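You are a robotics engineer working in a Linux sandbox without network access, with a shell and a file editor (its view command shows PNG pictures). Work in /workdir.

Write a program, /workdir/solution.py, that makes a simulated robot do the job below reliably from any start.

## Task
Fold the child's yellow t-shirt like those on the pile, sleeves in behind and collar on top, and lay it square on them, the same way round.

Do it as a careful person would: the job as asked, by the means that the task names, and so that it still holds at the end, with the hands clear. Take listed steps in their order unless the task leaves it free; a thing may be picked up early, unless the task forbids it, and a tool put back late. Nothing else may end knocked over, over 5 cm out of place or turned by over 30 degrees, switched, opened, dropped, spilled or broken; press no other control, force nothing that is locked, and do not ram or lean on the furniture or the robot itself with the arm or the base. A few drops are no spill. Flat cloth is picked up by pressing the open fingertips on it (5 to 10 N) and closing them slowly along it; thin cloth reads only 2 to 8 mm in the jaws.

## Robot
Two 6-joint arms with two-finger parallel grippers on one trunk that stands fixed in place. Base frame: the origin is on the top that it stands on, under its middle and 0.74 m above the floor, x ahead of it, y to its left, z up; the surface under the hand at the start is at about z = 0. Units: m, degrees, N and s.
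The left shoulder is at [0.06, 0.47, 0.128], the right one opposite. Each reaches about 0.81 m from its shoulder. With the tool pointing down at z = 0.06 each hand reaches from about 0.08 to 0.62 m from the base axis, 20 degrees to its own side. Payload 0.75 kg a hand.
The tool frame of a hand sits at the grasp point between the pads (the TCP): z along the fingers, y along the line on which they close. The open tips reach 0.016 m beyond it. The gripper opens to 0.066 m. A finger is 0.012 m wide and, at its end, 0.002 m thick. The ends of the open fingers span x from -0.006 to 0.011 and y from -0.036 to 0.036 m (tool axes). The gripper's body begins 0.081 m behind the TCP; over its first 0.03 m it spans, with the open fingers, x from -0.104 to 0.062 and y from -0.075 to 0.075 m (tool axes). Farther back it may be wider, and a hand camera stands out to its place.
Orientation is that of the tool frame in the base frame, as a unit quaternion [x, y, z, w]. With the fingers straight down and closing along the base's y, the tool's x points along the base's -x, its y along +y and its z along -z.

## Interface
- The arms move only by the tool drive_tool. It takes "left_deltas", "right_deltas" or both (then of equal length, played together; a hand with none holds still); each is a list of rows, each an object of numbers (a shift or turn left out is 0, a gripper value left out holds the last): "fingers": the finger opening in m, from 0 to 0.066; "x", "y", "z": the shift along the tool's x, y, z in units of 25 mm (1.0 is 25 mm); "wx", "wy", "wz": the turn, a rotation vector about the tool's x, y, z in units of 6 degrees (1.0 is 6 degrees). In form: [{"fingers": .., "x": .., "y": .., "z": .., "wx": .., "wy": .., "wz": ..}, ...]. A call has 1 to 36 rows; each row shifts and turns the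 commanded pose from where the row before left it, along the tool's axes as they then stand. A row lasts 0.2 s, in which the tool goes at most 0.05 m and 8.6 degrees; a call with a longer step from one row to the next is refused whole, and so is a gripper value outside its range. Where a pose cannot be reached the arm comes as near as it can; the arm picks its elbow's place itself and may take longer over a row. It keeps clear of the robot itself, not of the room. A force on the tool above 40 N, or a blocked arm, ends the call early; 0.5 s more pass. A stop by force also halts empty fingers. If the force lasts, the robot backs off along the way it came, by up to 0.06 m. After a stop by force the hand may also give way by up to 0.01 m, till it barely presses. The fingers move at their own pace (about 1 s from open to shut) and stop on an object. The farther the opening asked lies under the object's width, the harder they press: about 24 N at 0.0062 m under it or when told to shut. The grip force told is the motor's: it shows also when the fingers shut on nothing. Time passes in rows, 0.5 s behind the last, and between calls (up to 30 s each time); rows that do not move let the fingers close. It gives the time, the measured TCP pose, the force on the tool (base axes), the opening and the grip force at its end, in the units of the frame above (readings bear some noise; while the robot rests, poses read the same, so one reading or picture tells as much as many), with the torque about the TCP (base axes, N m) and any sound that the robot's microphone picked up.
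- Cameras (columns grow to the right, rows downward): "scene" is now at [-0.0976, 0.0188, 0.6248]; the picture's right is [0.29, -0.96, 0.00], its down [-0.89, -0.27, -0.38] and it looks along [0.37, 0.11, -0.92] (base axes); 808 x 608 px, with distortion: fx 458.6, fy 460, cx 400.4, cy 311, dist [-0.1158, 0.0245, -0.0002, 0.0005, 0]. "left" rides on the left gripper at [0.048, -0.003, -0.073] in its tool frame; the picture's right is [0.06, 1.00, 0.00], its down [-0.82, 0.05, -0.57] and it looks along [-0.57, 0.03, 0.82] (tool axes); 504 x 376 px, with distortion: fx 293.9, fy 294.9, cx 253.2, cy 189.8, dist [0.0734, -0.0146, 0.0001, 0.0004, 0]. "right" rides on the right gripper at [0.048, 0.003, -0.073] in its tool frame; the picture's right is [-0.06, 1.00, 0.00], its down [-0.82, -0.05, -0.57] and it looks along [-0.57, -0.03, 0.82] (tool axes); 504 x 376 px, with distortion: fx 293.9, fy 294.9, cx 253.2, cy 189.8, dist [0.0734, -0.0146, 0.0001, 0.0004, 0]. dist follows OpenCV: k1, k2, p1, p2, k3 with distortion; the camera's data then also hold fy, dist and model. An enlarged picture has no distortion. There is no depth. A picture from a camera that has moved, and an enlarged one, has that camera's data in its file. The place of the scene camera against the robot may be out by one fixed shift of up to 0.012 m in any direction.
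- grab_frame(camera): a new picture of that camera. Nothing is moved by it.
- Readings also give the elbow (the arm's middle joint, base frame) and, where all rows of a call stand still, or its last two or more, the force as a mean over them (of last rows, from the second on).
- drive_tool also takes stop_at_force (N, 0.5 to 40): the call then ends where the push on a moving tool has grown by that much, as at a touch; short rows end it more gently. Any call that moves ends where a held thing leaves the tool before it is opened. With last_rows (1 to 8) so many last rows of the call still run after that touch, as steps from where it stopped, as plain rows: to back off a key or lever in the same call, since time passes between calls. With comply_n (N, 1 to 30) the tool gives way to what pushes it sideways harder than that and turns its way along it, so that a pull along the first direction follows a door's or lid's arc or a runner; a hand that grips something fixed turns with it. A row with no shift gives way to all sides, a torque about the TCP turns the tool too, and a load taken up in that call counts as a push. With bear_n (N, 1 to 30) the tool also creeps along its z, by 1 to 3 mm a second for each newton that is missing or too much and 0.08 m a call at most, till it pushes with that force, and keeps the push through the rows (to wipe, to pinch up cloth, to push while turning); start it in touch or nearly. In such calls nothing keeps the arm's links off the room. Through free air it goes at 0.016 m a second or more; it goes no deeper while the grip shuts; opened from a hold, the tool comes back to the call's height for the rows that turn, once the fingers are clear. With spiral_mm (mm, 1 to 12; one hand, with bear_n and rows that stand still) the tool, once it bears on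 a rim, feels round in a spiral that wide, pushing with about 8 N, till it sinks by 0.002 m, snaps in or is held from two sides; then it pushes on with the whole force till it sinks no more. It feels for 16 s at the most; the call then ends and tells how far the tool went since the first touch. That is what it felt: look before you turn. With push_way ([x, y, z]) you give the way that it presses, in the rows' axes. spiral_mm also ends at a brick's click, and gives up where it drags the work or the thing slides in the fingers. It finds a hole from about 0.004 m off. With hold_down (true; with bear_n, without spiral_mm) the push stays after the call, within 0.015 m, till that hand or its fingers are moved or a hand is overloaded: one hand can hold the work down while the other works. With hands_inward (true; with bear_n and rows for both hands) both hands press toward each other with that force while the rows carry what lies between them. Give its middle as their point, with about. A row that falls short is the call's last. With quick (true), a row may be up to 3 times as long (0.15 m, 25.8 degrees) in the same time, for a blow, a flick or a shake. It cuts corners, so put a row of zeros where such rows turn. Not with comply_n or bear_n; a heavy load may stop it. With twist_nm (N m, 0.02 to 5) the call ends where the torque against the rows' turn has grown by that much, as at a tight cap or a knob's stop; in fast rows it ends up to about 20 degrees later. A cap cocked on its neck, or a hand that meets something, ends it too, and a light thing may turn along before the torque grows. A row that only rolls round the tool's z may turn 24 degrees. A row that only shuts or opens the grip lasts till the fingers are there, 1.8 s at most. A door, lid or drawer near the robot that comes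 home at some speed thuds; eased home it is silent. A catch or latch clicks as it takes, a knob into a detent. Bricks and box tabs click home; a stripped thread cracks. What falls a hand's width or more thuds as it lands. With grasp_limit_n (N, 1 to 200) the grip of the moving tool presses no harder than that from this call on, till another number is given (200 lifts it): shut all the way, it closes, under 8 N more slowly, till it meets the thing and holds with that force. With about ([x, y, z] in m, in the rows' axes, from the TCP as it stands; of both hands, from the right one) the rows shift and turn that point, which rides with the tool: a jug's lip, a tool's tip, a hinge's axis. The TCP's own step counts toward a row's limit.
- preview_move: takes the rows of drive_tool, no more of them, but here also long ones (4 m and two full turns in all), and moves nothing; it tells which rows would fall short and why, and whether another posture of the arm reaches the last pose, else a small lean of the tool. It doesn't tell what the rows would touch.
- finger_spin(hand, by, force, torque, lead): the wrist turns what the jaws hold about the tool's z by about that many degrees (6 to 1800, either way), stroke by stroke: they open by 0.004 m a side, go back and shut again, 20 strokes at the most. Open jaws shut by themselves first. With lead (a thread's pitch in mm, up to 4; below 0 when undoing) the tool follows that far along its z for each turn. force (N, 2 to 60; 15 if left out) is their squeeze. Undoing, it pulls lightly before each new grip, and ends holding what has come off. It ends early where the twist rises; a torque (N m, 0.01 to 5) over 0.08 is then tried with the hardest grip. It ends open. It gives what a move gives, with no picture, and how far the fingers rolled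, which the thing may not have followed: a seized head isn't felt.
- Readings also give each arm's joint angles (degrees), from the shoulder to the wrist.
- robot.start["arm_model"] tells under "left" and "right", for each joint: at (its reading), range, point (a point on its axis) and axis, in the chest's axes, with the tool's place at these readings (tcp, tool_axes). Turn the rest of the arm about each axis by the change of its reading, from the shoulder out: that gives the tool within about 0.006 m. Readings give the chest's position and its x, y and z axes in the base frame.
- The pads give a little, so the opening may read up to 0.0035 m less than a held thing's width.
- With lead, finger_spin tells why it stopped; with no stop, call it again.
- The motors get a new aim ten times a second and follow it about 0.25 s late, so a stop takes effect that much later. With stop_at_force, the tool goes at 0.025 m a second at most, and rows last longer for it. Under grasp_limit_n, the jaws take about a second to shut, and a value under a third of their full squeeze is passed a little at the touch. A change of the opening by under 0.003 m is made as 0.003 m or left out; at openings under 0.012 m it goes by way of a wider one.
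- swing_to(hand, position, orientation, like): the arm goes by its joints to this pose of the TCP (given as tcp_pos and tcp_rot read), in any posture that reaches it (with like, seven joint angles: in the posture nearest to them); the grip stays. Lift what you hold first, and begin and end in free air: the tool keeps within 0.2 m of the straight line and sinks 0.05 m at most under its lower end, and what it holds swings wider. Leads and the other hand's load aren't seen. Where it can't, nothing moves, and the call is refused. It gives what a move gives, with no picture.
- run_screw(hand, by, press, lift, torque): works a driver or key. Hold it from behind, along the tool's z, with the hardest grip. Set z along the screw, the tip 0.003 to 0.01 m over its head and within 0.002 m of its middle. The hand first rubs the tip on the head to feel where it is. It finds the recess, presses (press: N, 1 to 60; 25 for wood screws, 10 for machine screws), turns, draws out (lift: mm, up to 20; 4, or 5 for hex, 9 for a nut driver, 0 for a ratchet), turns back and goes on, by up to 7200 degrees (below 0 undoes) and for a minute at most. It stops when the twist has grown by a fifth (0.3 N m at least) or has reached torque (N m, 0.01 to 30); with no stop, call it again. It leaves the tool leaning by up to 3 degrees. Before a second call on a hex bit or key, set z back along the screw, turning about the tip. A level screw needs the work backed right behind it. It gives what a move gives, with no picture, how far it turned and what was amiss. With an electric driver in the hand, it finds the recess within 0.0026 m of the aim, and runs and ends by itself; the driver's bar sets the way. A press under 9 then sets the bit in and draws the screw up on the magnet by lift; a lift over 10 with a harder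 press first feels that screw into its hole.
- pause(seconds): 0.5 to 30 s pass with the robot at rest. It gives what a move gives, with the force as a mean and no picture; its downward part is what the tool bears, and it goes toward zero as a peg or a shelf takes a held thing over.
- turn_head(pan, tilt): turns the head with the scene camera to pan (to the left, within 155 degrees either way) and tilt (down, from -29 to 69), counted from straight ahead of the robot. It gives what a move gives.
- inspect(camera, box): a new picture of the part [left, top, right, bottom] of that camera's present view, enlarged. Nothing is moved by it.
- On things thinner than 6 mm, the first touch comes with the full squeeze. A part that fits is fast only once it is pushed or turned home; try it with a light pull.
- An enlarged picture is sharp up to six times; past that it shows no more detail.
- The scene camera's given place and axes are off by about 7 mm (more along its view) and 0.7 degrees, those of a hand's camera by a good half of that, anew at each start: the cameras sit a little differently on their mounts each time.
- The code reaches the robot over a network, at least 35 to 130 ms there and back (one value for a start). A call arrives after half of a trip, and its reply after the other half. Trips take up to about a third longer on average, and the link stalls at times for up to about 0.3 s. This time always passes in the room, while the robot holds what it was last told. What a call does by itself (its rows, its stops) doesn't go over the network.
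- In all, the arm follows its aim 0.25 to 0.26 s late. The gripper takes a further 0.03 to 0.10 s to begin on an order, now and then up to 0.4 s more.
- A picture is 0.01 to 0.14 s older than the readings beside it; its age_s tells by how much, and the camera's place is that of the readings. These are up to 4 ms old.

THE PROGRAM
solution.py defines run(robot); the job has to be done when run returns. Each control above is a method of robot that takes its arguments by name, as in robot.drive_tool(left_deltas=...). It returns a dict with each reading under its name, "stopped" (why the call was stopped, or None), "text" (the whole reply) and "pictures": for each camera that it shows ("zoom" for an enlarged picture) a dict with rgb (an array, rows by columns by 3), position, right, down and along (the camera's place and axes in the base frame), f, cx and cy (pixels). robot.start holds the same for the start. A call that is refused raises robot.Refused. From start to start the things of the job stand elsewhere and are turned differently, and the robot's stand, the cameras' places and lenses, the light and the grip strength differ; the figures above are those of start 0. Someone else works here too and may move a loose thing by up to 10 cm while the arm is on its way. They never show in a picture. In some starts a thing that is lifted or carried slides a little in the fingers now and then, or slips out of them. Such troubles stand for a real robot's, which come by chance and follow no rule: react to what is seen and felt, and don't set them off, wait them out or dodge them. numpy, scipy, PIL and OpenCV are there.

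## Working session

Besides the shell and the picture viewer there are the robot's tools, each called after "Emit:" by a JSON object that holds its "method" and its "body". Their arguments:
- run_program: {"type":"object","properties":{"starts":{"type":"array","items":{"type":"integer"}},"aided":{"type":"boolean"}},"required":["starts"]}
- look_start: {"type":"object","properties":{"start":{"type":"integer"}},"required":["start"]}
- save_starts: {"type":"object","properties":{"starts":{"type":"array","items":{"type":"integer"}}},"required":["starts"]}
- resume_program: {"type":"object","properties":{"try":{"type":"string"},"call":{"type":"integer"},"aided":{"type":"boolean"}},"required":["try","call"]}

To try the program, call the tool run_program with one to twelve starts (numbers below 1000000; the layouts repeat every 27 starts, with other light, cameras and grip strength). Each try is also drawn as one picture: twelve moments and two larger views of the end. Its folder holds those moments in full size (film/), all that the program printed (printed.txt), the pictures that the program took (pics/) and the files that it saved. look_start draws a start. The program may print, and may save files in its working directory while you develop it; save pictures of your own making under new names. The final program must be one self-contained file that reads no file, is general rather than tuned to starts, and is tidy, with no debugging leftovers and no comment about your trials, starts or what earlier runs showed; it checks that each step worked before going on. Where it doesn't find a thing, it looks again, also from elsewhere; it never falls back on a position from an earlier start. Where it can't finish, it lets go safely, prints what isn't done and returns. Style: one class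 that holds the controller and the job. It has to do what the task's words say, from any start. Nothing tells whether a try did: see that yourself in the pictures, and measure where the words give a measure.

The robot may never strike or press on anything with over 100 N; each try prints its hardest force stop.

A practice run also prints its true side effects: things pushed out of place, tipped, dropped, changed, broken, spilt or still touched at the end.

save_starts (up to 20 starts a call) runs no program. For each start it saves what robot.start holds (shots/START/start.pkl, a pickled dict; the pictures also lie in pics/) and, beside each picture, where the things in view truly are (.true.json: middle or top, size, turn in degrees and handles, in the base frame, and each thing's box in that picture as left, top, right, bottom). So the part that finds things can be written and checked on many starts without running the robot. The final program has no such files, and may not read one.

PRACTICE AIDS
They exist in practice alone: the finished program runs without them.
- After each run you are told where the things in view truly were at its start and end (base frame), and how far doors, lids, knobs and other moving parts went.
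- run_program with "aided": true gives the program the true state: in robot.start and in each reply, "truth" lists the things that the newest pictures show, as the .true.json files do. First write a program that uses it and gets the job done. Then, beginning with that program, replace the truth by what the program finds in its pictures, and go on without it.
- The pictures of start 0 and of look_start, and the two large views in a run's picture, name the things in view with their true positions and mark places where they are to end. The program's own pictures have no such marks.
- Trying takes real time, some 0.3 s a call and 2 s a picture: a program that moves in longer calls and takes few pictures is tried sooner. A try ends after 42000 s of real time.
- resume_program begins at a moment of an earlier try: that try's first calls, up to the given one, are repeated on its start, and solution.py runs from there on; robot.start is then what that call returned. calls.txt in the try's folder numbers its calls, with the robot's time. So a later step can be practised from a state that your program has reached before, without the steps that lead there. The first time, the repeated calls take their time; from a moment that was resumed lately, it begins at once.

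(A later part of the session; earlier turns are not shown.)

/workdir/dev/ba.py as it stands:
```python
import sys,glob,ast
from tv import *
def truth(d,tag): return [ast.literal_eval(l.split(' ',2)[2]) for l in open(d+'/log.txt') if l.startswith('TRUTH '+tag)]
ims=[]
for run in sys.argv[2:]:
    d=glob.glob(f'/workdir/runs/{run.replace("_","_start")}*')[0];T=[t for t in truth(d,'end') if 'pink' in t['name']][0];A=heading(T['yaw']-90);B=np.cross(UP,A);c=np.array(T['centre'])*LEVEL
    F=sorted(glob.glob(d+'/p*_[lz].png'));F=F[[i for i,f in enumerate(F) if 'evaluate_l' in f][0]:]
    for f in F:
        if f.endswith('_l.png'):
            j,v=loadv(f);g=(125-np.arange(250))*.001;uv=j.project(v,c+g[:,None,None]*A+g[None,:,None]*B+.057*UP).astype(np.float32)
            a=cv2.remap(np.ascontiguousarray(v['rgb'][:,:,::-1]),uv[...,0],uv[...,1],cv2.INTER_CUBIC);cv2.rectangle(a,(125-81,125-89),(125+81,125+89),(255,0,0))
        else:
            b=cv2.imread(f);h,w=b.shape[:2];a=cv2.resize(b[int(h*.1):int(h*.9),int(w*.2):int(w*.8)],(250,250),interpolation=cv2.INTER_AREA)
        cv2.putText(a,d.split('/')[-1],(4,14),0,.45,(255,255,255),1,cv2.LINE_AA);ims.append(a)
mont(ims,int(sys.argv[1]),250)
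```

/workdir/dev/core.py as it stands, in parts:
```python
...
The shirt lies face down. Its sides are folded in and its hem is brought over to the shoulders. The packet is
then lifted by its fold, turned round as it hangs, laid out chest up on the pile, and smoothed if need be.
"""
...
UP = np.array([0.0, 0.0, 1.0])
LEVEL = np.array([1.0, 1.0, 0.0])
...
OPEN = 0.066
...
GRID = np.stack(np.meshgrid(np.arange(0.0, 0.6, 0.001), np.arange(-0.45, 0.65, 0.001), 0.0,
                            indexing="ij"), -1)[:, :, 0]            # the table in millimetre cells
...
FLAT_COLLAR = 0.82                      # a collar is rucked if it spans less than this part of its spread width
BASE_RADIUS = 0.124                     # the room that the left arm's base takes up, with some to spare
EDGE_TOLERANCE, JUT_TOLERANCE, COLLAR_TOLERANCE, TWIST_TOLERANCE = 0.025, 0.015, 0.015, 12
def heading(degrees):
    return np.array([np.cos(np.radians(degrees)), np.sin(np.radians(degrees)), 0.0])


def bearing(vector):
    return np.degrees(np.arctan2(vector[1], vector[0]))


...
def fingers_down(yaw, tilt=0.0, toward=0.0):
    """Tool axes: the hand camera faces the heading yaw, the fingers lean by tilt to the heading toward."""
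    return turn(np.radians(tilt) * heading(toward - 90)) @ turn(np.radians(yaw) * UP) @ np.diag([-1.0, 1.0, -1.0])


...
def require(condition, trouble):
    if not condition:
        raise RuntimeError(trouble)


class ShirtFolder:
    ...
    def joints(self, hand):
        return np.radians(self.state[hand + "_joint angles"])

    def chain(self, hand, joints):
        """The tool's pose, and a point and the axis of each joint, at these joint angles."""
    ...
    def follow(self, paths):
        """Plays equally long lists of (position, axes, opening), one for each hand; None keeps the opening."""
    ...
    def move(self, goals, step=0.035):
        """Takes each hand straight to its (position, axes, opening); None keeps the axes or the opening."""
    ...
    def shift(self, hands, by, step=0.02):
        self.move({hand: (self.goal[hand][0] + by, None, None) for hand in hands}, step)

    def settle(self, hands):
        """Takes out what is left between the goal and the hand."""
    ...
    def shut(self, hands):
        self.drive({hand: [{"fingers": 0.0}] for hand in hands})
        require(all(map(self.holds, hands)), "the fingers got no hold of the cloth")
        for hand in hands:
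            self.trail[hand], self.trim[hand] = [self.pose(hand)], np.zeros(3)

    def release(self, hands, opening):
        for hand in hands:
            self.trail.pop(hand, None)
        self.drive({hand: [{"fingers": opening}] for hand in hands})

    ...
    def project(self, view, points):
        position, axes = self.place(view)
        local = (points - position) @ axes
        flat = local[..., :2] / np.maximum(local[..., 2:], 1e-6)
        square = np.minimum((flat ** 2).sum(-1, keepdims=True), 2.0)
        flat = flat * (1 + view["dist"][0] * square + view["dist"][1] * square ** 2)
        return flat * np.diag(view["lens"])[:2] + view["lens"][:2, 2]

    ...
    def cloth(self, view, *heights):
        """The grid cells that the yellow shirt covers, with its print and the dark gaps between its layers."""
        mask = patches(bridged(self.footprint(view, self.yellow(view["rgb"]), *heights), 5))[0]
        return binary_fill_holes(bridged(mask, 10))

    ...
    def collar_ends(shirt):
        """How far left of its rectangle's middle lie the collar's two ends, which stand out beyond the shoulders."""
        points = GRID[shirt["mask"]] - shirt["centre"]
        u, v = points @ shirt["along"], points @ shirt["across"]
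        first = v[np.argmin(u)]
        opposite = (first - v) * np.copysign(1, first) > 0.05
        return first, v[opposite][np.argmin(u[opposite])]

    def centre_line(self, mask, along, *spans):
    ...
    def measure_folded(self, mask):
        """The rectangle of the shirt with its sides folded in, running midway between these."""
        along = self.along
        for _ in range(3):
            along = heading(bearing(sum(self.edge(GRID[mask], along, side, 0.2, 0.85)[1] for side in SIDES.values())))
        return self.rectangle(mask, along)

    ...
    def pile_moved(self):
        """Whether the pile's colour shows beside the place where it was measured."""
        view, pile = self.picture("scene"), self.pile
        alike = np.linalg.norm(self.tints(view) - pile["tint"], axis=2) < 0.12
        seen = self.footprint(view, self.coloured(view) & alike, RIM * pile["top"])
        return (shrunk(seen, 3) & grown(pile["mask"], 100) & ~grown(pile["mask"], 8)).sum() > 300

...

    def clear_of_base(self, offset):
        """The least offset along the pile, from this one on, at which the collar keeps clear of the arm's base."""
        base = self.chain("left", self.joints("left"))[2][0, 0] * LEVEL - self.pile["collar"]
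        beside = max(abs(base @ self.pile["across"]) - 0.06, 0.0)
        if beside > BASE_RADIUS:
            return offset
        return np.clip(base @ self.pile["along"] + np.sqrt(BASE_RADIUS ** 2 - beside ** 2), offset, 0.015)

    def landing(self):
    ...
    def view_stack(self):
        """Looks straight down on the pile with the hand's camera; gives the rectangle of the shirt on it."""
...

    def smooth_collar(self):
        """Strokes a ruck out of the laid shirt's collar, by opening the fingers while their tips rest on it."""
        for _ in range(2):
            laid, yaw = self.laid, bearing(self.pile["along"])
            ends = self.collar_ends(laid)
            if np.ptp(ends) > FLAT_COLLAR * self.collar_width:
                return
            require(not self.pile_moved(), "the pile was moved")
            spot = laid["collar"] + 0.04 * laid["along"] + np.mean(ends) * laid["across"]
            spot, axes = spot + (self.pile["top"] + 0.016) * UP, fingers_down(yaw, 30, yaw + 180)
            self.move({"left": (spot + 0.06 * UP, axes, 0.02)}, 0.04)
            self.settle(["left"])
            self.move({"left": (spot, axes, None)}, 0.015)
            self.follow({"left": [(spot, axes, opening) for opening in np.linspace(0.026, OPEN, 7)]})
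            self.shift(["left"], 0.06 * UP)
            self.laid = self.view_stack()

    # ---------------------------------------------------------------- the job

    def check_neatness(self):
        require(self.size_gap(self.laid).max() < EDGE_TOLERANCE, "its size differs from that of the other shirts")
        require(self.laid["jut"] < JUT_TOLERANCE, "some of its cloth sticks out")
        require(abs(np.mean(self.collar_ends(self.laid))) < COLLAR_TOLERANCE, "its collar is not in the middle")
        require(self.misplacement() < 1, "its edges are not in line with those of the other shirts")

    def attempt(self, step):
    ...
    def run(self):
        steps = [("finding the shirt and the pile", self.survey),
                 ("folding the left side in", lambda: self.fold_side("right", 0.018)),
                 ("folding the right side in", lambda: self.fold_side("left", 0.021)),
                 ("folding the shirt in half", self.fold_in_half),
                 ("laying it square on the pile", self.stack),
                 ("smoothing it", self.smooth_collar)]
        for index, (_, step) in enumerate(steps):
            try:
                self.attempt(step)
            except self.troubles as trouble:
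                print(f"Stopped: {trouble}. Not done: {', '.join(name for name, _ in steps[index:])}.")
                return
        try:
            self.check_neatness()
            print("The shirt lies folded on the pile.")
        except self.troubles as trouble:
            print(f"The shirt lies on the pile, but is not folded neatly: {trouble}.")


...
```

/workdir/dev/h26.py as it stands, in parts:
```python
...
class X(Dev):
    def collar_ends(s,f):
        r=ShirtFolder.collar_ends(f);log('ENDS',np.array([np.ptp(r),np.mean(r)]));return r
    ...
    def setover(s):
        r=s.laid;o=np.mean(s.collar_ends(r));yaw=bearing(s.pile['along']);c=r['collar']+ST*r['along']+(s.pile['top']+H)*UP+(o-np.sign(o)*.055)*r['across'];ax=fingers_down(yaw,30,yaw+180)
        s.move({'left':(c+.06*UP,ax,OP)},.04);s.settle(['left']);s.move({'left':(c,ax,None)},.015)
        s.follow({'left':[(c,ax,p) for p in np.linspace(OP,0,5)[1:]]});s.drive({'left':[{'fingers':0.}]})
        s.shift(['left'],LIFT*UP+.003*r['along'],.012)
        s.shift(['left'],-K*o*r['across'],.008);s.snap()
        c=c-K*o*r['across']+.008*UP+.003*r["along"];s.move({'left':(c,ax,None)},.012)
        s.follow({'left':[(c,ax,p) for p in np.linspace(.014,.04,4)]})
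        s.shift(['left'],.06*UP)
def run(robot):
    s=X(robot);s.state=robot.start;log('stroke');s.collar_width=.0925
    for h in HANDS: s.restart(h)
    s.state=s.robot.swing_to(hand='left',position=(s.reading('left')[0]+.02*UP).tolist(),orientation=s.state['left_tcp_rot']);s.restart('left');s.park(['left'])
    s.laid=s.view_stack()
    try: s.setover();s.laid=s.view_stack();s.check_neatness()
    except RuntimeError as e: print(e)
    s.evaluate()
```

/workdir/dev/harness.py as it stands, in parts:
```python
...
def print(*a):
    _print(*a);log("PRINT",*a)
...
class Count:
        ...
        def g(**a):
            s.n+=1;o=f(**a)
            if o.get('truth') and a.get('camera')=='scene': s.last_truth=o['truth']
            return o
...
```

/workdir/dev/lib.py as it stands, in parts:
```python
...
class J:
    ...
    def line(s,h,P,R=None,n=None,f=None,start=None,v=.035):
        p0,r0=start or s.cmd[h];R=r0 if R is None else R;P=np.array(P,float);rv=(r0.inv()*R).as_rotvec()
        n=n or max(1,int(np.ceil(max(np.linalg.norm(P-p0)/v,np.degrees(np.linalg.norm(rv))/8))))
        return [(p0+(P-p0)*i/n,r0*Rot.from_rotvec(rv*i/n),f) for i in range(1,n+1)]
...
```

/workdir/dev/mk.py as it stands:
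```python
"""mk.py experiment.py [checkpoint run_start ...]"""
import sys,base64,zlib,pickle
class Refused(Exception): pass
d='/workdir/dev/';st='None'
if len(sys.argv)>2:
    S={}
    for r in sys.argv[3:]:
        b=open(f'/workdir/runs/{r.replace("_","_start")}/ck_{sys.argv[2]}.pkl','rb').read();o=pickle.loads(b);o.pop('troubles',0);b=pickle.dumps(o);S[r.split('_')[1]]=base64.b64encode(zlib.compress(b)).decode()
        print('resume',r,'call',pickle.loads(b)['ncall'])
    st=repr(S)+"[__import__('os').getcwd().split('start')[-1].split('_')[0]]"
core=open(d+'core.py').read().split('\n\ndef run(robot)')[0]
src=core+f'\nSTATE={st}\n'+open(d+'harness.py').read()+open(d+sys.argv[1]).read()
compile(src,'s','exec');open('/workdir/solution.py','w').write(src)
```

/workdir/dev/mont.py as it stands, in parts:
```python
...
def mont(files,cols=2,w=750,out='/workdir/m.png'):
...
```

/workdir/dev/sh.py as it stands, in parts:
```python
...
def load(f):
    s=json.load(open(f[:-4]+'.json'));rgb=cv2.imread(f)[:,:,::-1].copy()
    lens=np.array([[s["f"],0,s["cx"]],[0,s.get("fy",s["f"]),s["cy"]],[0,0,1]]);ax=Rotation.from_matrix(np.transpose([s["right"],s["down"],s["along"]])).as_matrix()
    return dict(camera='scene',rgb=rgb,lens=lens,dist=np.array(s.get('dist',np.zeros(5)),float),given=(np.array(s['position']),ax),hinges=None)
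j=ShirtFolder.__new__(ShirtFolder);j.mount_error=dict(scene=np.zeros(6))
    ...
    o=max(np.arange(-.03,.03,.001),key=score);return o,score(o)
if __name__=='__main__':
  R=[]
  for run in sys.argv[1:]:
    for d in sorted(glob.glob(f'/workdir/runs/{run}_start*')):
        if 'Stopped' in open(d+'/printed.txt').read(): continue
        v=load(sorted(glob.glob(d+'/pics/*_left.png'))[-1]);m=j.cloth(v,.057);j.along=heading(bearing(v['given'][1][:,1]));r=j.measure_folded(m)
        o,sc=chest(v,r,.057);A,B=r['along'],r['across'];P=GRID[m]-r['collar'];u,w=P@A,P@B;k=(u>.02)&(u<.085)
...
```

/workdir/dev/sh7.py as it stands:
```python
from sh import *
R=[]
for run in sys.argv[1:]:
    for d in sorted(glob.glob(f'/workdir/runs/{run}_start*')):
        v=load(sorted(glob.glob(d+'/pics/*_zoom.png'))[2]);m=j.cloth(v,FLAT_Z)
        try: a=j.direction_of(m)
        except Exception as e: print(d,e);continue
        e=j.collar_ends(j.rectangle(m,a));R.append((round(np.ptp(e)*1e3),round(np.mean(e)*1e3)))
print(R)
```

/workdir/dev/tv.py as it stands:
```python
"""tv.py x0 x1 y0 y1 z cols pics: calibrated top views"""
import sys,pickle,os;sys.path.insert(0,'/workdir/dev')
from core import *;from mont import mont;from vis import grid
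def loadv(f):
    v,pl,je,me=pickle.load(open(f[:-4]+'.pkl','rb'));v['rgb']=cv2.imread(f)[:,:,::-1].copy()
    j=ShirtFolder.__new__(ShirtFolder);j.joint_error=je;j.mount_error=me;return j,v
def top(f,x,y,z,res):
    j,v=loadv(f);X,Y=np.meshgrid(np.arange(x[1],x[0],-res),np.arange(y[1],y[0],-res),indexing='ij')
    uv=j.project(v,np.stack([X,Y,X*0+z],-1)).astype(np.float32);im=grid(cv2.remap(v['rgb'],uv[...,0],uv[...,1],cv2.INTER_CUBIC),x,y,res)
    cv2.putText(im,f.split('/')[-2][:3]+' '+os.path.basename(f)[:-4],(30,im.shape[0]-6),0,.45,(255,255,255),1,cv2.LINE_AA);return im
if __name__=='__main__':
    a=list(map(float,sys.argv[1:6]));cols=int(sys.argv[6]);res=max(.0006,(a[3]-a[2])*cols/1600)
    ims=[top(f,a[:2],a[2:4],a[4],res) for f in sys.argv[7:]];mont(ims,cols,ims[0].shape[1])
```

Emit:
{"method": "resume_program", "body": {"try": "065_start739", "call": 146, "aided": true}}

```text
start 739: the program ran to its end; ended at 226 s after 21 calls; force stops 0; side effects: none; picture: runs/100_start739/film.png
truly, at the start (base frame, m): yellow t-shirt middle [0.241, 0.02, 0.002], its own corners (two of the hem, then the upper outer ends) [[0.423, 0.155, 0.002], [0.424, -0.114, 0.005], [0.154, -0.189, 0.003], [0.153, 0.229, 0.003]], the middle of its top edge [0.081, 0.02, 0.002], 100% lying open; folded pink t-shirt middle [0.279, 0.386, 0.03], turned 71.0 degrees; folded teal t-shirt middle [0.285, 0.399, 0.01], turned 68.0 degrees
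truly, at the end (base frame, m): yellow t-shirt middle [0.288, 0.376, 0.057], its own corners (two of the hem, then the upper outer ends) [[0.184, 0.352, 0.042], [0.212, 0.442, 0.048], [0.281, 0.341, 0.06], [0.287, 0.426, 0.057]], the middle of its top edge [0.206, 0.411, 0.048], 26% lying open; folded pink t-shirt middle [0.279, 0.386, 0.03], turned 71.0 degrees; folded teal t-shirt middle [0.285, 0.399, 0.01], turned 68.0 degrees
```

```bash
cd /workdir/dev && cp core.py ../solution.py; python3 ba.py 4 097_732 098_730 099_748 100_739; grep -h -E "ENDS" ../runs/{097,098,099,100}*/log.txt | cut -c1-120 | tr '\n' ' '; grep -h setover ../runs/{097,098,099,100}*/log.txt | awk '{print $NF}' | tr '\n' ' '
```

```text
ENDS [ 62 -18] ENDS [70 -5] ENDS [ 76 -18] ENDS [78 -3] ENDS [91 19] ENDS [90  8] ENDS [76 14] ENDS [78  8] 30.0 30.0 3.4 3.4 3.4 3.4 3.4 40.3 40.3 30.0 30.0 3.6 3.6 3.6 3.6 3.6 39.6 39.6 30.0 30.0 2.7 2.7 2.7 2.7 2.7 39.8 39.8 30.0 30.0 8.8 8.8 8.5 8.5 8.5 40.5 40.5 
```

View /workdir/m.png

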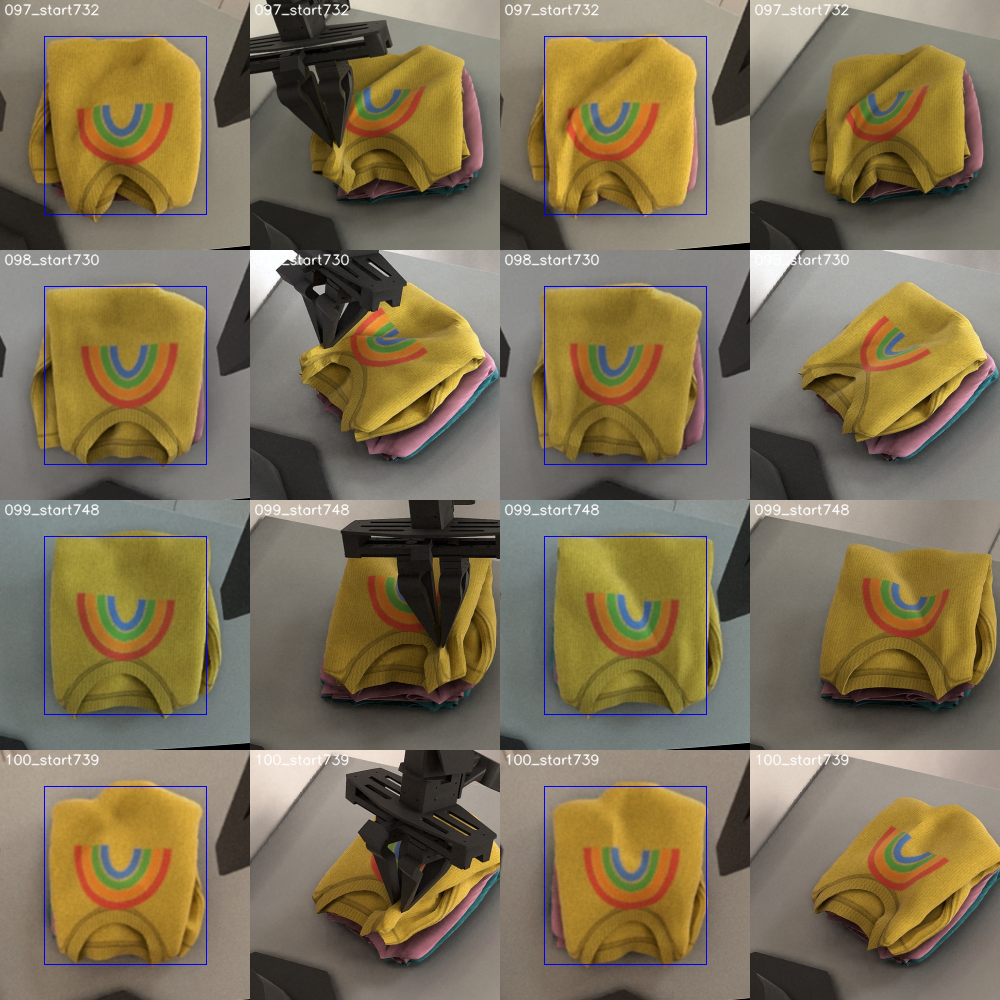

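```bash
cd /workdir/dev && sed -i 's/+.008\*UP+.003\*r\["along"\];s.move/+.002*UP+.003*r["along"];s.move/; s/np.linspace(.014,.04,4)/np.linspace(.014,.056,7)/; s/s.laid=s.view_stack();s.check_neatness()/s.laid=s.view_stack();s.smooth_collar();s.check_neatness()/; s/;s.snap()$//' h26.py && cat h26.py && python3 mk.py h26.py end 074_748 065_732 065_730 065_739
```

```text
H,ST,OP,LIFT,K=.012,.045,.03,.022,.55
class X(Dev):
    def collar_ends(s,f):
        r=ShirtFolder.collar_ends(f);log('ENDS',np.array([np.ptp(r),np.mean(r)]));return r
    def snap(s): s.close_up(GRID[s.pile['mask']]+s.pile['top']*UP,.05)
    def setover(s):
        r=s.laid;o=np.mean(s.collar_ends(r));yaw=bearing(s.pile['along']);c=r['collar']+ST*r['along']+(s.pile['top']+H)*UP+(o-np.sign(o)*.055)*r['across'];ax=fingers_down(yaw,30,yaw+180)
        s.move({'left':(c+.06*UP,ax,OP)},.04);s.settle(['left']);s.move({'left':(c,ax,None)},.015)
        s.follow({'left':[(c,ax,p) for p in np.linspace(OP,0,5)[1:]]});s.drive({'left':[{'fingers':0.}]})
        s.shift(['left'],LIFT*UP+.003*r['along'],.012)
        s.shift(['left'],-K*o*r['across'],.008)
        c=c-K*o*r['across']+.002*UP+.003*r["along"];s.move({'left':(c,ax,None)},.012)
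        s.follow({'left':[(c,ax,p) for p in np.linspace(.014,.056,7)]})
        s.shift(['left'],.06*UP)
def run(robot):
    s=X(robot);s.state=robot.start;log('stroke');s.collar_width=.0925
    for h in HANDS: s.restart(h)
    s.state=s.robot.swing_to(hand='left',position=(s.reading('left')[0]+.02*UP).tolist(),orientation=s.state['left_tcp_rot']);s.restart('left');s.park(['left'])
    s.laid=s.view_stack()
    try: s.setover();s.laid=s.view_stack();s.smooth_collar();s.check_neatness()
    except RuntimeError as e: print(e)
    s.evaluate()
resume 074_748 call 142
resume 065_732 call 142
resume 065_730 call 147
resume 065_739 call 146
```

Emit:
{"method": "resume_program", "body": {"try": "065_start732", "call": 142, "aided": true}}

```text
start 732: the program ran to its end; ended at 229 s after 29 calls; force stops 0; side effects: none; picture: runs/101_start732/film.png
truly, at the start (base frame, m): yellow t-shirt middle [0.241, 0.02, 0.002], its own corners (two of the hem, then the upper outer ends) [[0.424, 0.155, 0.002], [0.423, -0.114, 0.005], [0.154, -0.189, 0.003], [0.154, 0.229, 0.003]], the middle of its top edge [0.081, 0.02, 0.002], 100% lying open; folded pink t-shirt middle [0.28, 0.391, 0.03], turned 115.0 degrees; folded teal t-shirt middle [0.279, 0.394, 0.01], turned 112.0 degrees
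truly, at the end (base frame, m): yellow t-shirt middle [0.288, 0.395, 0.055], its own corners (two of the hem, then the upper outer ends) [[0.226, 0.335, 0.042], [0.193, 0.45, 0.041], [0.296, 0.35, 0.06], [0.249, 0.42, 0.049]], the middle of its top edge [0.204, 0.357, 0.042], 30% lying open; folded pink t-shirt middle [0.28, 0.391, 0.03], turned 115.0 degrees; folded teal t-shirt middle [0.279, 0.394, 0.01], turned 112.0 degrees
```

Emit:
{"method": "resume_program", "body": {"try": "065_start730", "call": 147, "aided": true}}

```text
start 730: the program ran to its end; ended at 227 s after 27 calls; force stops 0; side effects: none; picture: runs/102_start730/film.png
truly, at the start (base frame, m): yellow t-shirt middle [0.241, 0.02, 0.002], its own corners (two of the hem, then the upper outer ends) [[0.423, 0.155, 0.002], [0.424, -0.114, 0.005], [0.154, -0.189, 0.003], [0.153, 0.229, 0.003]], the middle of its top edge [0.081, 0.02, 0.002], 100% lying open; folded pink t-shirt middle [0.255, 0.354, 0.03], turned 64.0 degrees; folded teal t-shirt middle [0.262, 0.363, 0.01], turned 62.0 degrees
truly, at the end (base frame, m): yellow t-shirt middle [0.268, 0.354, 0.053], its own corners (two of the hem, then the upper outer ends) [[0.159, 0.35, 0.042], [0.229, 0.465, 0.029], [0.248, 0.315, 0.064], [0.279, 0.395, 0.049]], the middle of its top edge [0.185, 0.391, 0.044], 30% lying open; folded pink t-shirt middle [0.255, 0.354, 0.03], turned 64.0 degrees; folded teal t-shirt middle [0.262, 0.363, 0.01], turned 62.0 degrees
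```

Emit:
{"method": "resume_program", "body": {"try": "074_start748", "call": 142, "aided": true}}

```text
start 748: the program ran to its end; ended at 209 s after 20 calls; force stops 0; side effects: none; picture: runs/103_start748/film.png
truly, at the start (base frame, m): yellow t-shirt middle [0.241, 0.02, 0.002], its own corners (two of the hem, then the upper outer ends) [[0.423, 0.155, 0.002], [0.424, -0.114, 0.005], [0.154, -0.189, 0.003], [0.153, 0.229, 0.003]], the middle of its top edge [0.081, 0.02, 0.002], 100% lying open; folded pink t-shirt middle [0.313, 0.337, 0.03], turned 103.0 degrees; folded teal t-shirt middle [0.313, 0.34, 0.01], turned 100.0 degrees
truly, at the end (base frame, m): yellow t-shirt middle [0.326, 0.335, 0.054], its own corners (two of the hem, then the upper outer ends) [[0.263, 0.242, 0.039], [0.227, 0.368, 0.05], [0.324, 0.293, 0.05], [0.303, 0.376, 0.065]], the middle of its top edge [0.238, 0.32, 0.042], 29% lying open; folded pink t-shirt middle [0.313, 0.337, 0.03], turned 103.0 degrees; folded teal t-shirt middle [0.313, 0.34, 0.01], turned 100.0 degrees
```

Emit:
{"method": "resume_program", "body": {"try": "065_start739", "call": 146, "aided": true}}

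```text
start 739: the program ran to its end; ended at 259 s after 30 calls; force stops 0; side effects: none; picture: runs/104_start739/film.png
truly, at the start (base frame, m): yellow t-shirt middle [0.241, 0.02, 0.002], its own corners (two of the hem, then the upper outer ends) [[0.423, 0.155, 0.002], [0.424, -0.114, 0.005], [0.154, -0.189, 0.003], [0.153, 0.229, 0.003]], the middle of its top edge [0.081, 0.02, 0.002], 100% lying open; folded pink t-shirt middle [0.279, 0.386, 0.03], turned 71.0 degrees; folded teal t-shirt middle [0.285, 0.399, 0.01], turned 68.0 degrees
truly, at the end (base frame, m): yellow t-shirt middle [0.287, 0.38, 0.056], its own corners (two of the hem, then the upper outer ends) [[0.189, 0.357, 0.042], [0.211, 0.445, 0.046], [0.278, 0.345, 0.058], [0.29, 0.431, 0.055]], the middle of its top edge [0.207, 0.422, 0.049], 27% lying open; folded pink t-shirt middle [0.279, 0.386, 0.03], turned 71.0 degrees; folded teal t-shirt middle [0.285, 0.399, 0.01], turned 68.0 degrees
```

```bash
cd /workdir/dev && cp core.py ../solution.py; python3 ba.py 4 101_732 102_730 104_739 103_748; grep -h -E "ENDS" ../runs/{101,102,104,103}*/log.txt | cut -c1-120 | tr '\n' ' '; grep -h setover ../runs/{101,102,104,103}*/log.txt | awk '{print $NF}' | tr '\n' ' '
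```

```text
ENDS [ 61 -18] ENDS [ 62 -13] ENDS [ 83 -12] ENDS [ 83 -12] ENDS [ 78 -18] ENDS [ 68 -12] ENDS [ 86 -14] ENDS [ 86 -14] ENDS [78 15] ENDS [74 13] ENDS [83 14] ENDS [83 14] ENDS [93 18] ENDS [88 11] ENDS [88 11] 30.0 30.0 4.2 4.2 4.2 4.2 4.2 55.9 55.9 30.0 30.0 3.4 3.4 3.1 3.1 3.1 55.7 55.9 30.0 30.0 8.8 8.8 8.3 8.3 8.3 56.3 56.3 30.0 30.0 2.7 2.7 2.7 2.7 2.7 55.4 55.4 
```

View /workdir/m.png

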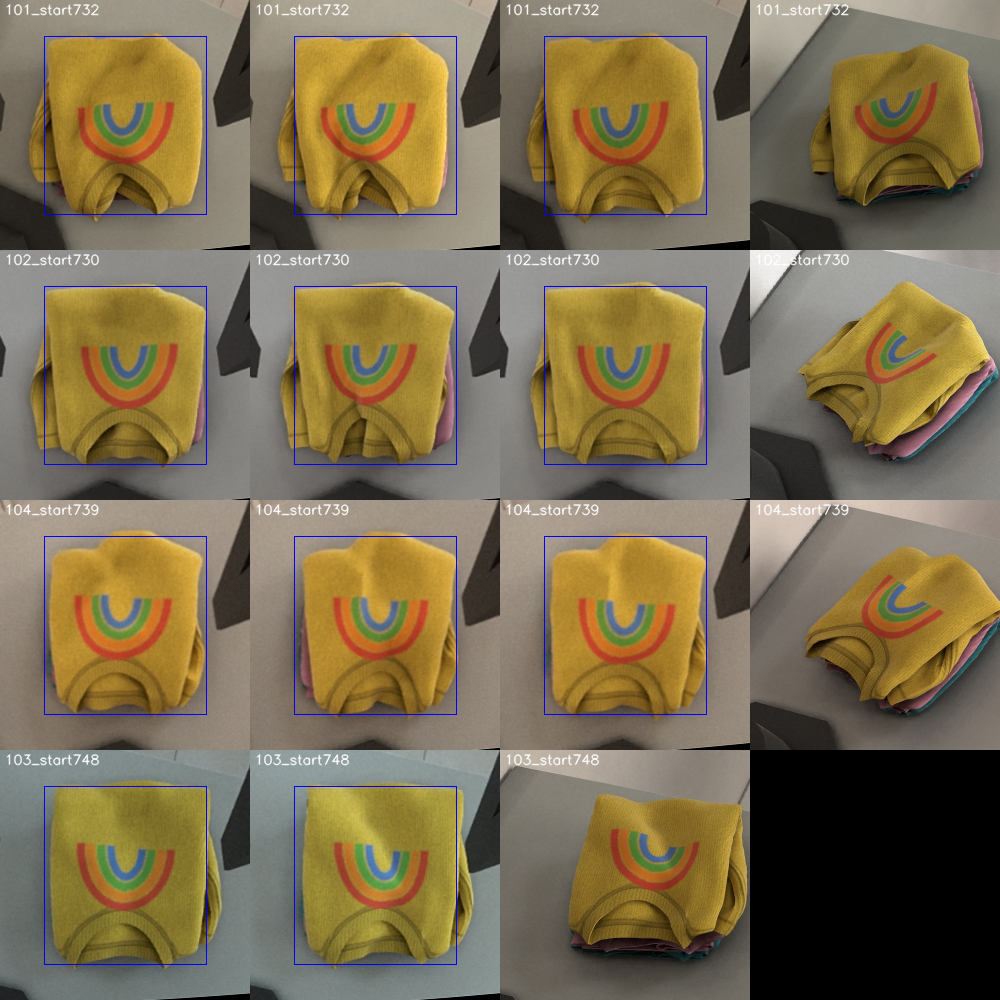

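```bash
cd /workdir/dev && sed -i 's/^H,ST,OP,LIFT,K=.*/H,ST,OP,LIFT,K=.012,.04,.03,.022,1.1/' h26.py && python3 mk.py h26.py end 074_748 065_732 065_730 065_739
```

```text
resume 074_748 call 142
resume 065_732 call 142
resume 065_730 call 147
resume 065_739 call 146
```

Emit:
{"method": "resume_program", "body": {"try": "065_start732", "call": 142, "aided": true}}

```text
start 732: the program ran to its end; ended at 235 s after 29 calls; force stops 0; side effects: none; picture: runs/105_start732/film.png
truly, at the start (base frame, m): yellow t-shirt middle [0.241, 0.02, 0.002], its own corners (two of the hem, then the upper outer ends) [[0.424, 0.155, 0.002], [0.423, -0.114, 0.005], [0.154, -0.189, 0.003], [0.154, 0.229, 0.003]], the middle of its top edge [0.081, 0.02, 0.002], 100% lying open; folded pink t-shirt middle [0.28, 0.391, 0.03], turned 115.0 degrees; folded teal t-shirt middle [0.279, 0.394, 0.01], turned 112.0 degrees
truly, at the end (base frame, m): yellow t-shirt middle [0.285, 0.4, 0.055], its own corners (two of the hem, then the upper outer ends) [[0.225, 0.338, 0.042], [0.193, 0.451, 0.04], [0.289, 0.355, 0.061], [0.247, 0.429, 0.049]], the middle of its top edge [0.198, 0.375, 0.042], 29% lying open; folded pink t-shirt middle [0.28, 0.391, 0.03], turned 115.0 degrees; folded teal t-shirt middle [0.279, 0.394, 0.01], turned 112.0 degrees
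```

Emit:
{"method": "resume_program", "body": {"try": "065_start730", "call": 147, "aided": true}}

```text
start 730: the program ran to its end; ended at 232 s after 27 calls; force stops 0; side effects: none; picture: runs/106_start730/film.png
truly, at the start (base frame, m): yellow t-shirt middle [0.241, 0.02, 0.002], its own corners (two of the hem, then the upper outer ends) [[0.423, 0.155, 0.002], [0.424, -0.114, 0.005], [0.154, -0.189, 0.003], [0.153, 0.229, 0.003]], the middle of its top edge [0.081, 0.02, 0.002], 100% lying open; folded pink t-shirt middle [0.255, 0.354, 0.03], turned 64.0 degrees; folded teal t-shirt middle [0.262, 0.363, 0.01], turned 62.0 degrees
truly, at the end (base frame, m): yellow t-shirt middle [0.269, 0.357, 0.053], its own corners (two of the hem, then the upper outer ends) [[0.159, 0.353, 0.042], [0.228, 0.464, 0.028], [0.249, 0.317, 0.064], [0.28, 0.399, 0.05]], the middle of its top edge [0.187, 0.397, 0.043], 30% lying open; folded pink t-shirt middle [0.255, 0.354, 0.03], turned 64.0 degrees; folded teal t-shirt middle [0.262, 0.362, 0.01], turned 62.0 degrees
```

Emit:
{"method": "resume_program", "body": {"try": "074_start748", "call": 142, "aided": true}}

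```text
start 748: the program ran to its end; ended at 209 s after 20 calls; force stops 0; side effects: none; picture: runs/107_start748/film.png
truly, at the start (base frame, m): yellow t-shirt middle [0.241, 0.02, 0.002], its own corners (two of the hem, then the upper outer ends) [[0.423, 0.155, 0.002], [0.424, -0.114, 0.005], [0.154, -0.189, 0.003], [0.153, 0.229, 0.003]], the middle of its top edge [0.081, 0.02, 0.002], 100% lying open; folded pink t-shirt middle [0.313, 0.337, 0.03], turned 103.0 degrees; folded teal t-shirt middle [0.313, 0.34, 0.01], turned 100.0 degrees
truly, at the end (base frame, m): yellow t-shirt middle [0.327, 0.335, 0.054], its own corners (two of the hem, then the upper outer ends) [[0.262, 0.244, 0.04], [0.227, 0.368, 0.051], [0.323, 0.293, 0.049], [0.306, 0.377, 0.065]], the middle of its top edge [0.241, 0.32, 0.042], 28% lying open; folded pink t-shirt middle [0.313, 0.337, 0.03], turned 103.0 degrees; folded teal t-shirt middle [0.313, 0.34, 0.01], turned 100.0 degrees
```

Emit:
{"method": "resume_program", "body": {"try": "065_start739", "call": 146, "aided": true}}

```text
start 739: the program ran to its end; ended at 219 s after 20 calls; force stops 0; side effects: none; picture: runs/108_start739/film.png
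truly, at the start (base frame, m): yellow t-shirt middle [0.241, 0.02, 0.002], its own corners (two of the hem, then the upper outer ends) [[0.423, 0.155, 0.002], [0.424, -0.114, 0.005], [0.154, -0.189, 0.003], [0.153, 0.229, 0.003]], the middle of its top edge [0.081, 0.02, 0.002], 100% lying open; folded pink t-shirt middle [0.279, 0.386, 0.03], turned 71.0 degrees; folded teal t-shirt middle [0.285, 0.399, 0.01], turned 68.0 degrees
truly, at the end (base frame, m): yellow t-shirt middle [0.285, 0.373, 0.056], its own corners (two of the hem, then the upper outer ends) [[0.189, 0.342, 0.044], [0.211, 0.442, 0.049], [0.277, 0.336, 0.058], [0.285, 0.423, 0.057]], the middle of its top edge [0.203, 0.406, 0.048], 26% lying open; folded pink t-shirt middle [0.279, 0.386, 0.03], turned 71.0 degrees; folded teal t-shirt middle [0.285, 0.399, 0.01], turned 68.0 degrees
```

```bash
cd /workdir/dev && cp core.py ../solution.py; python3 ba.py 4 105_732 106_730 108_739 107_748; grep -h -E "ENDS" ../runs/{105,106,108,107}*/log.txt | cut -c1-120 | tr '\n' ' '; grep -h setover ../runs/{105,106,108,107}*/log.txt | awk '{print $NF}' | tr '\n' ' '
```

```text
ENDS [ 62 -18] ENDS [66 -3] ENDS [78 -3] ENDS [78 -3] ENDS [ 77 -17] ENDS [75 -2] ENDS [88 -8] ENDS [88 -8] ENDS [78 14] ENDS [78 13] ENDS [78 13] ENDS [91 19] ENDS [85  9] ENDS [85  9] 30.0 30.0 3.4 3.4 3.0 3.4 3.4 55.9 55.9 30.0 30.0 3.6 3.6 3.6 3.6 3.6 55.9 55.9 30.0 30.0 8.5 8.5 7.7 7.7 7.7 55.8 55.8 30.0 30.0 2.3 2.3 2.3 2.3 2.3 55.8 55.8 
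```

View /workdir/m.png

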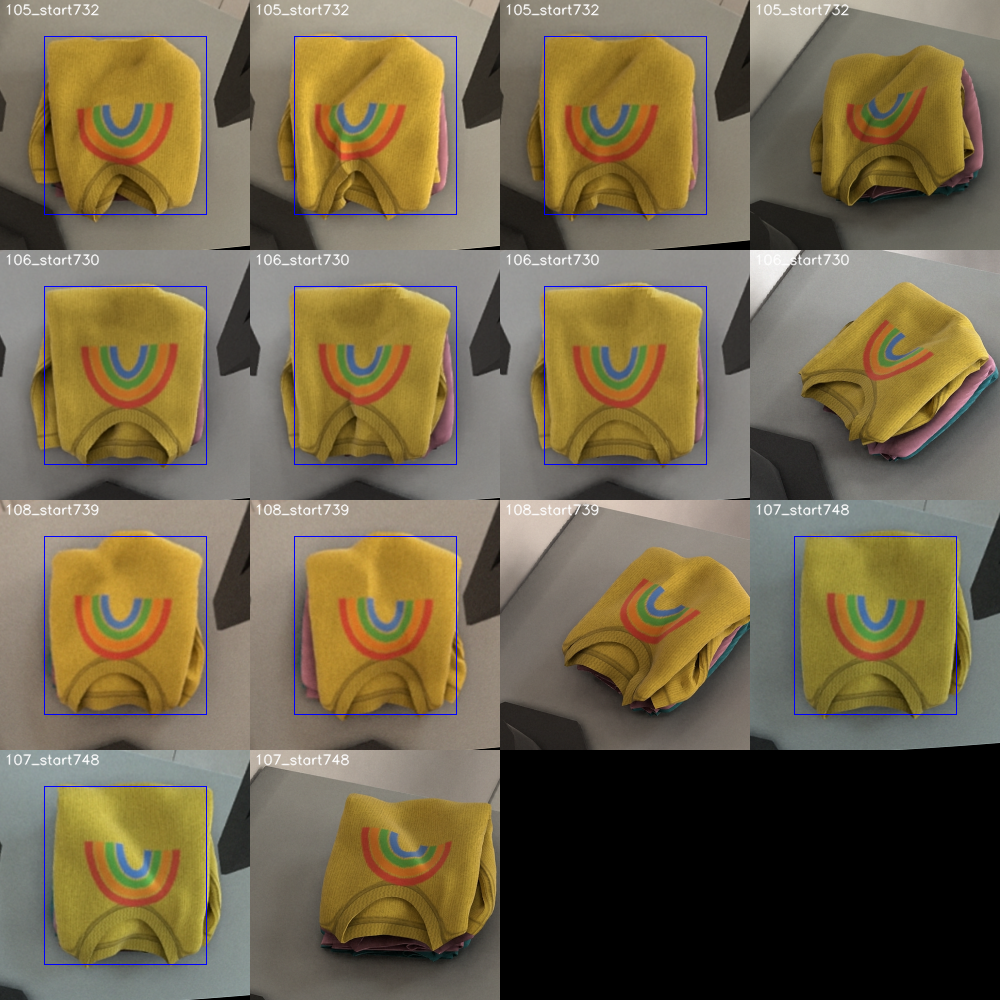

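```bash
cd /workdir/dev && cat > sh8.py <<'E'
from sh import *
from multiprocessing import Pool
def hull(r):
    P=GRID[r['mask']]-r['centre'];h=cv2.convexHull(np.c_[P@r['along'],P@r['across']].astype(np.float32))[:,0];n=h[h[:,0]<0,1];return n[n>0].min(),n[n<=0].max()
def one(d):
    try:
        if 'Stopped' in open(d+'/printed.txt').read(): return
        v=load(sorted(glob.glob(d+'/pics/*_left.png'))[-1]);m=j.cloth(v,.053);j.along=heading(bearing(v['given'][1][:,1]));r=j.measure_folded(m)
        a=np.array(j.collar_ends(r))*1e3;b=np.array(hull(r))*1e3
        A,B=r['along'],r['across'];g=(105-np.arange(210))*.001;gu=(35-np.arange(140))*.001;uv=j.project(v,r['centre']+.053*UP+gu[:,None,None]*A+g[None,:,None]*B).astype(np.float32)
        im=cv2.remap(np.ascontiguousarray(v['rgb'][:,:,::-1]),uv[...,0],uv[...,1],cv2.INTER_CUBIC)
        for x in a: cv2.line(im,(int(105-x),100),(int(105-x),115),(255,0,0))
        for x in b: cv2.line(im,(int(105-x),115),(int(105-x),139),(0,0,255))
        cv2.putText(im,f"{d.split('/')[-1].replace('start','')} {np.ptp(a):.0f} {a.mean():.0f} | {np.ptp(b):.0f} {b.mean():.0f}",(2,12),0,.42,(255,255,255),1,cv2.LINE_AA)
        return a,b,im
    except IndexError: pass
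if __name__=='__main__':
    D=[d for run in sys.argv[1:] for d in sorted(glob.glob(f'/workdir/runs/{run}_start*'))]
    R=[o for o in Pool(2).map(one,D) if o];print(len(R))
    S=[r for r in R if abs(np.sort(r[0])-np.sort(r[1])).max()>5 or max(abs(r[0].mean()),abs(r[1].mean()))>12.5];print(len(S),np.mean([np.ptp(r[1])<76 for r in R]),np.mean([abs(r[1].mean())>15 for r in R]))
    mont([r[2] for r in S],7,210)
E
python3 sh8.py 048 049 050 051 052 053 064 065 074
```

```text
98
14 0.24489795918367346 0.09183673469387756
```

View /workdir/m.png

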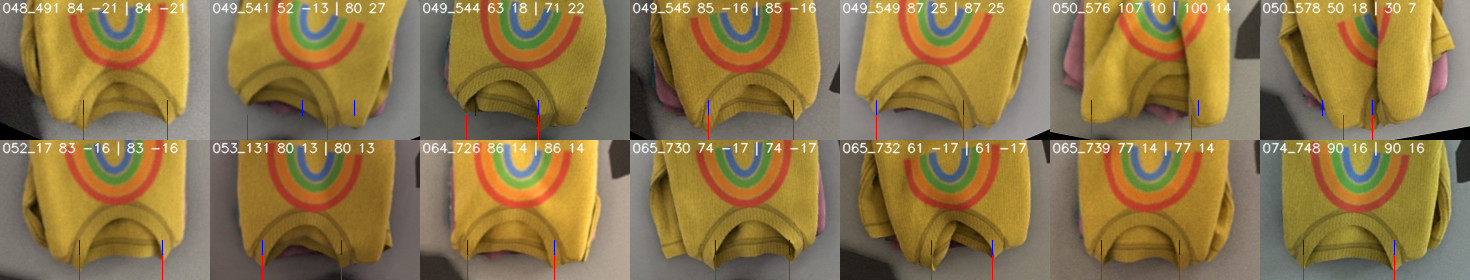

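```bash
cd /workdir/dev && python3 - <<'E'
s=open('core.py').read()
def rep(a,b):
    global s
    assert s.count(a)==1,a
    s=s.replace(a,b)
rep('''        points = GRID[shirt["mask"]] - shirt["centre"]
        u, v = points @ shirt["along"], points @ shirt["across"]
        first = v[np.argmin(u)]
        opposite = (first - v) * np.copysign(1, first) > 0.05
        return first, v[opposite][np.argmin(u[opposite])]
''','''        points = (GRID[shirt["mask"]] - shirt["centre"]) @ np.c_[shirt["along"], shirt["across"]]
        u, v = cv2.convexHull(points.astype(np.float32))[:, 0].T.astype(float)
        return v[(u < 0) & (v > 0)].min(), v[(u < 0) & (v <= 0)].max()
''')
rep('''    def clear_of_base(self, offset):
        """The least offset along the pile, from this one on, at which the collar keeps clear of the arm's base."""
        base = self.chain("left", self.joints("left"))[2][0, 0] * LEVEL - self.pile["collar"]
        beside = max(abs(base @ self.pile["across"]) - 0.06, 0.0)
        if beside > BASE_RADIUS:
            return offset
        return np.clip(base @ self.pile["along"] + np.sqrt(BASE_RADIUS ** 2 - beside ** 2), offset, 0.015)
''','''    def clear_of_base(self, offset, aside=0.0):
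        """The least offset along the pile, from this one on, at which the collar keeps clear of the arm's base."""
        base = self.chain("left", self.joints("left"))[2][0, 0] * LEVEL - self.pile["collar"]
        beside = max(abs(base @ self.pile["across"] - aside) - 0.06, 0.0)
        if beside > BASE_RADIUS:
            return offset
        return max(min(base @ self.pile["along"] + np.sqrt(BASE_RADIUS ** 2 - beside ** 2), 0.015), offset)
''')
a=s.index('    def smooth_collar(self):');b=s.index('    # ---------------------------------------------------------------- the job')
s=s[:a]+'''    # ---------------------------------------------------------------- tidying it

    def rest_on_shoulders(self, aside, height, opening):
        """Sets the fingertips lightly on the laid shirt's collar end, this far left of its middle."""
        require(not self.pile_moved(), "the pile was moved")
        laid, yaw = self.laid, bearing(self.pile["along"])
        spot = laid["collar"] + 0.04 * laid["along"] + aside * laid["across"] + (self.pile["top"] + height) * UP
        self.move({"left": (spot + 0.06 * UP, fingers_down(yaw, 30, yaw + 180), opening)}, 0.04)
        self.settle(["left"])
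        self.shift(["left"], -0.06 * UP, 0.015)

    def slide_fingers(self, first, last, rows):
        self.follow({"left": [(*self.goal["left"], opening) for opening in np.linspace(first, last, rows)]})

    def smooth_collar(self, offset):
        """Strokes a ruck out of the collar by opening the fingers on it."""
        self.rest_on_shoulders(offset, 0.016, 0.02)
        self.slide_fingers(0.026, OPEN, 7)

    def centre_collar(self, offset):
        """Draws the chest half by its shoulder over the lower half, which shows beside it."""
        side, along, across = -np.sign(offset), self.pile["along"], self.pile["across"]
        collar = self.laid["collar"] - self.pile["collar"]
        away = self.clear_of_base(collar @ along + 0.003, collar @ across) - collar @ along
        self.rest_on_shoulders(offset + 0.055 * side, 0.012, 0.03)
        self.slide_fingers(0.0225, 0.0, 4)
        self.shut(["left"])
        if self.state["left_opening"] < 0.006:          # with more in the jaws, both halves would come along
            self.shift(["left"], 0.022 * UP + away * along, 0.012)
            self.shift(["left"], 0.02 * side * across, 0.008)
            self.shift(["left"], -0.02 * UP, 0.012)
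        self.release(["left"], 0.014)
        self.slide_fingers(0.021, 0.056, 6)

    def tidy(self):
        for _ in range(3):
            ends = self.collar_ends(self.laid)
            if np.ptp(ends) < FLAT_COLLAR * self.collar_width:
                self.smooth_collar(np.mean(ends))
            elif abs(np.mean(ends)) > COLLAR_TOLERANCE:
                self.centre_collar(np.mean(ends))
            else:
                return
            self.shift(["left"], 0.06 * UP)
            self.laid = self.view_stack()

'''+s[b:]
rep('("smoothing it", self.smooth_collar)','("tidying it", self.tidy)')
rep("and smoothed if need be","and tidied if need be")
rep('''        require(abs(np.mean(self.collar_ends(self.laid))) < COLLAR_TOLERANCE, "its collar is not in the middle")
''','''        ends = self.collar_ends(self.laid)
        require(np.ptp(ends) > FLAT_COLLAR * self.collar_width, "its collar is rucked")
        require(abs(np.mean(ends)) < COLLAR_TOLERANCE, "its collar is not in the middle")
''')
open('core.py','w').write(s)
E
python3 sh7.py 064 065 074; sed -i 's/s.smooth_collar()/s.tidy()/' h24.py; python3 mk.py h24.py end 074_748 065_732 065_730 053_50
```

```text
[(96, 0), (94, 2), (92, -3), (95, 0), (93, 1), (94, 2), (97, 0), (93, 2), (94, -1), (93, -1), (95, -1), (93, -1), (95, 0), (97, -2), (92, 2), (91, -1), (91, 1), (91, 2), (94, 2), (92, 1), (92, -3), (94, 3), (93, 0), (92, 2), (93, 1), (95, 1), (94, -1), (91, 2), (91, -1), (93, 1), (95, -1), (92, 0), (90, -1), (91, 2), (96, 0), (90, 3)]
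resume 074_748 call 142
resume 065_732 call 142
resume 065_730 call 147
resume 053_50 call 138
```

Emit:
{"method": "resume_program", "body": {"try": "065_start732", "call": 142, "aided": true}}

```text
start 732: the program crashed; ended at 218 s after 22 calls; force stops 0; side effects: none; picture: runs/109_start732/film.png
truly, at the start (base frame, m): yellow t-shirt middle [0.241, 0.02, 0.002], its own corners (two of the hem, then the upper outer ends) [[0.424, 0.155, 0.002], [0.423, -0.114, 0.005], [0.154, -0.189, 0.003], [0.154, 0.229, 0.003]], the middle of its top edge [0.081, 0.02, 0.002], 100% lying open; folded pink t-shirt middle [0.28, 0.391, 0.03], turned 115.0 degrees; folded teal t-shirt middle [0.279, 0.394, 0.01], turned 112.0 degrees
truly, at the end (base frame, m): yellow t-shirt middle [0.29, 0.393, 0.055], its own corners (two of the hem, then the upper outer ends) [[0.225, 0.336, 0.042], [0.194, 0.447, 0.049], [0.298, 0.348, 0.061], [0.255, 0.417, 0.05]], the middle of its top edge [0.213, 0.356, 0.042], 29% lying open; folded pink t-shirt middle [0.28, 0.391, 0.03], turned 115.0 degrees; folded teal t-shirt middle [0.279, 0.394, 0.01], turned 112.0 degrees
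Traceback (most recent call last):
  File "solution.py", line 1021, in run
    try: s.tidy();s.check_neatness()
         ~~~~~~^^
  File "solution.py", line 897, in tidy
    self.centre_collar(np.mean(ends))
    ~~~~~~~~~~~~~~~~~~^^^^^^^^^^^^^^^
  File "solution.py", line 880, in centre_collar
    away = self.clear_of_base(collar @ along + 0.003, collar @ across) - collar @ along
           ~~~~~~~~~~~~~~~~~~^^^^^^^^^^^^^^^^^^^^^^^^^^^^^^^^^^^^^^^^^
TypeError: Dev.clear_of_base() takes 2 positional arguments but 3 were given
```

Emit:
{"method": "resume_program", "body": {"try": "065_start730", "call": 147, "aided": true}}

```text
start 730: the program crashed; ended at 196 s after 5 calls; force stops 0; side effects: none; picture: runs/110_start730/film.png
truly, at the start (base frame, m): yellow t-shirt middle [0.241, 0.02, 0.002], its own corners (two of the hem, then the upper outer ends) [[0.423, 0.155, 0.002], [0.424, -0.114, 0.005], [0.154, -0.189, 0.003], [0.153, 0.229, 0.003]], the middle of its top edge [0.081, 0.02, 0.002], 100% lying open; folded pink t-shirt middle [0.255, 0.354, 0.03], turned 64.0 degrees; folded teal t-shirt middle [0.262, 0.363, 0.01], turned 62.0 degrees
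truly, at the end (base frame, m): yellow t-shirt middle [0.268, 0.353, 0.054], its own corners (two of the hem, then the upper outer ends) [[0.162, 0.36, 0.044], [0.229, 0.466, 0.032], [0.249, 0.315, 0.064], [0.279, 0.393, 0.05]], the middle of its top edge [0.186, 0.395, 0.064], 29% lying open; folded pink t-shirt middle [0.255, 0.354, 0.03], turned 64.0 degrees; folded teal t-shirt middle [0.262, 0.363, 0.01], turned 62.0 degrees
Traceback (most recent call last):
  File "solution.py", line 1021, in run
    try: s.tidy();s.check_neatness()
         ~~~~~~^^
  File "solution.py", line 897, in tidy
    self.centre_collar(np.mean(ends))
    ~~~~~~~~~~~~~~~~~~^^^^^^^^^^^^^^^
  File "solution.py", line 880, in centre_collar
    away = self.clear_of_base(collar @ along + 0.003, collar @ across) - collar @ along
           ~~~~~~~~~~~~~~~~~~^^^^^^^^^^^^^^^^^^^^^^^^^^^^^^^^^^^^^^^^^
TypeError: Dev.clear_of_base() takes 2 positional arguments but 3 were given
```

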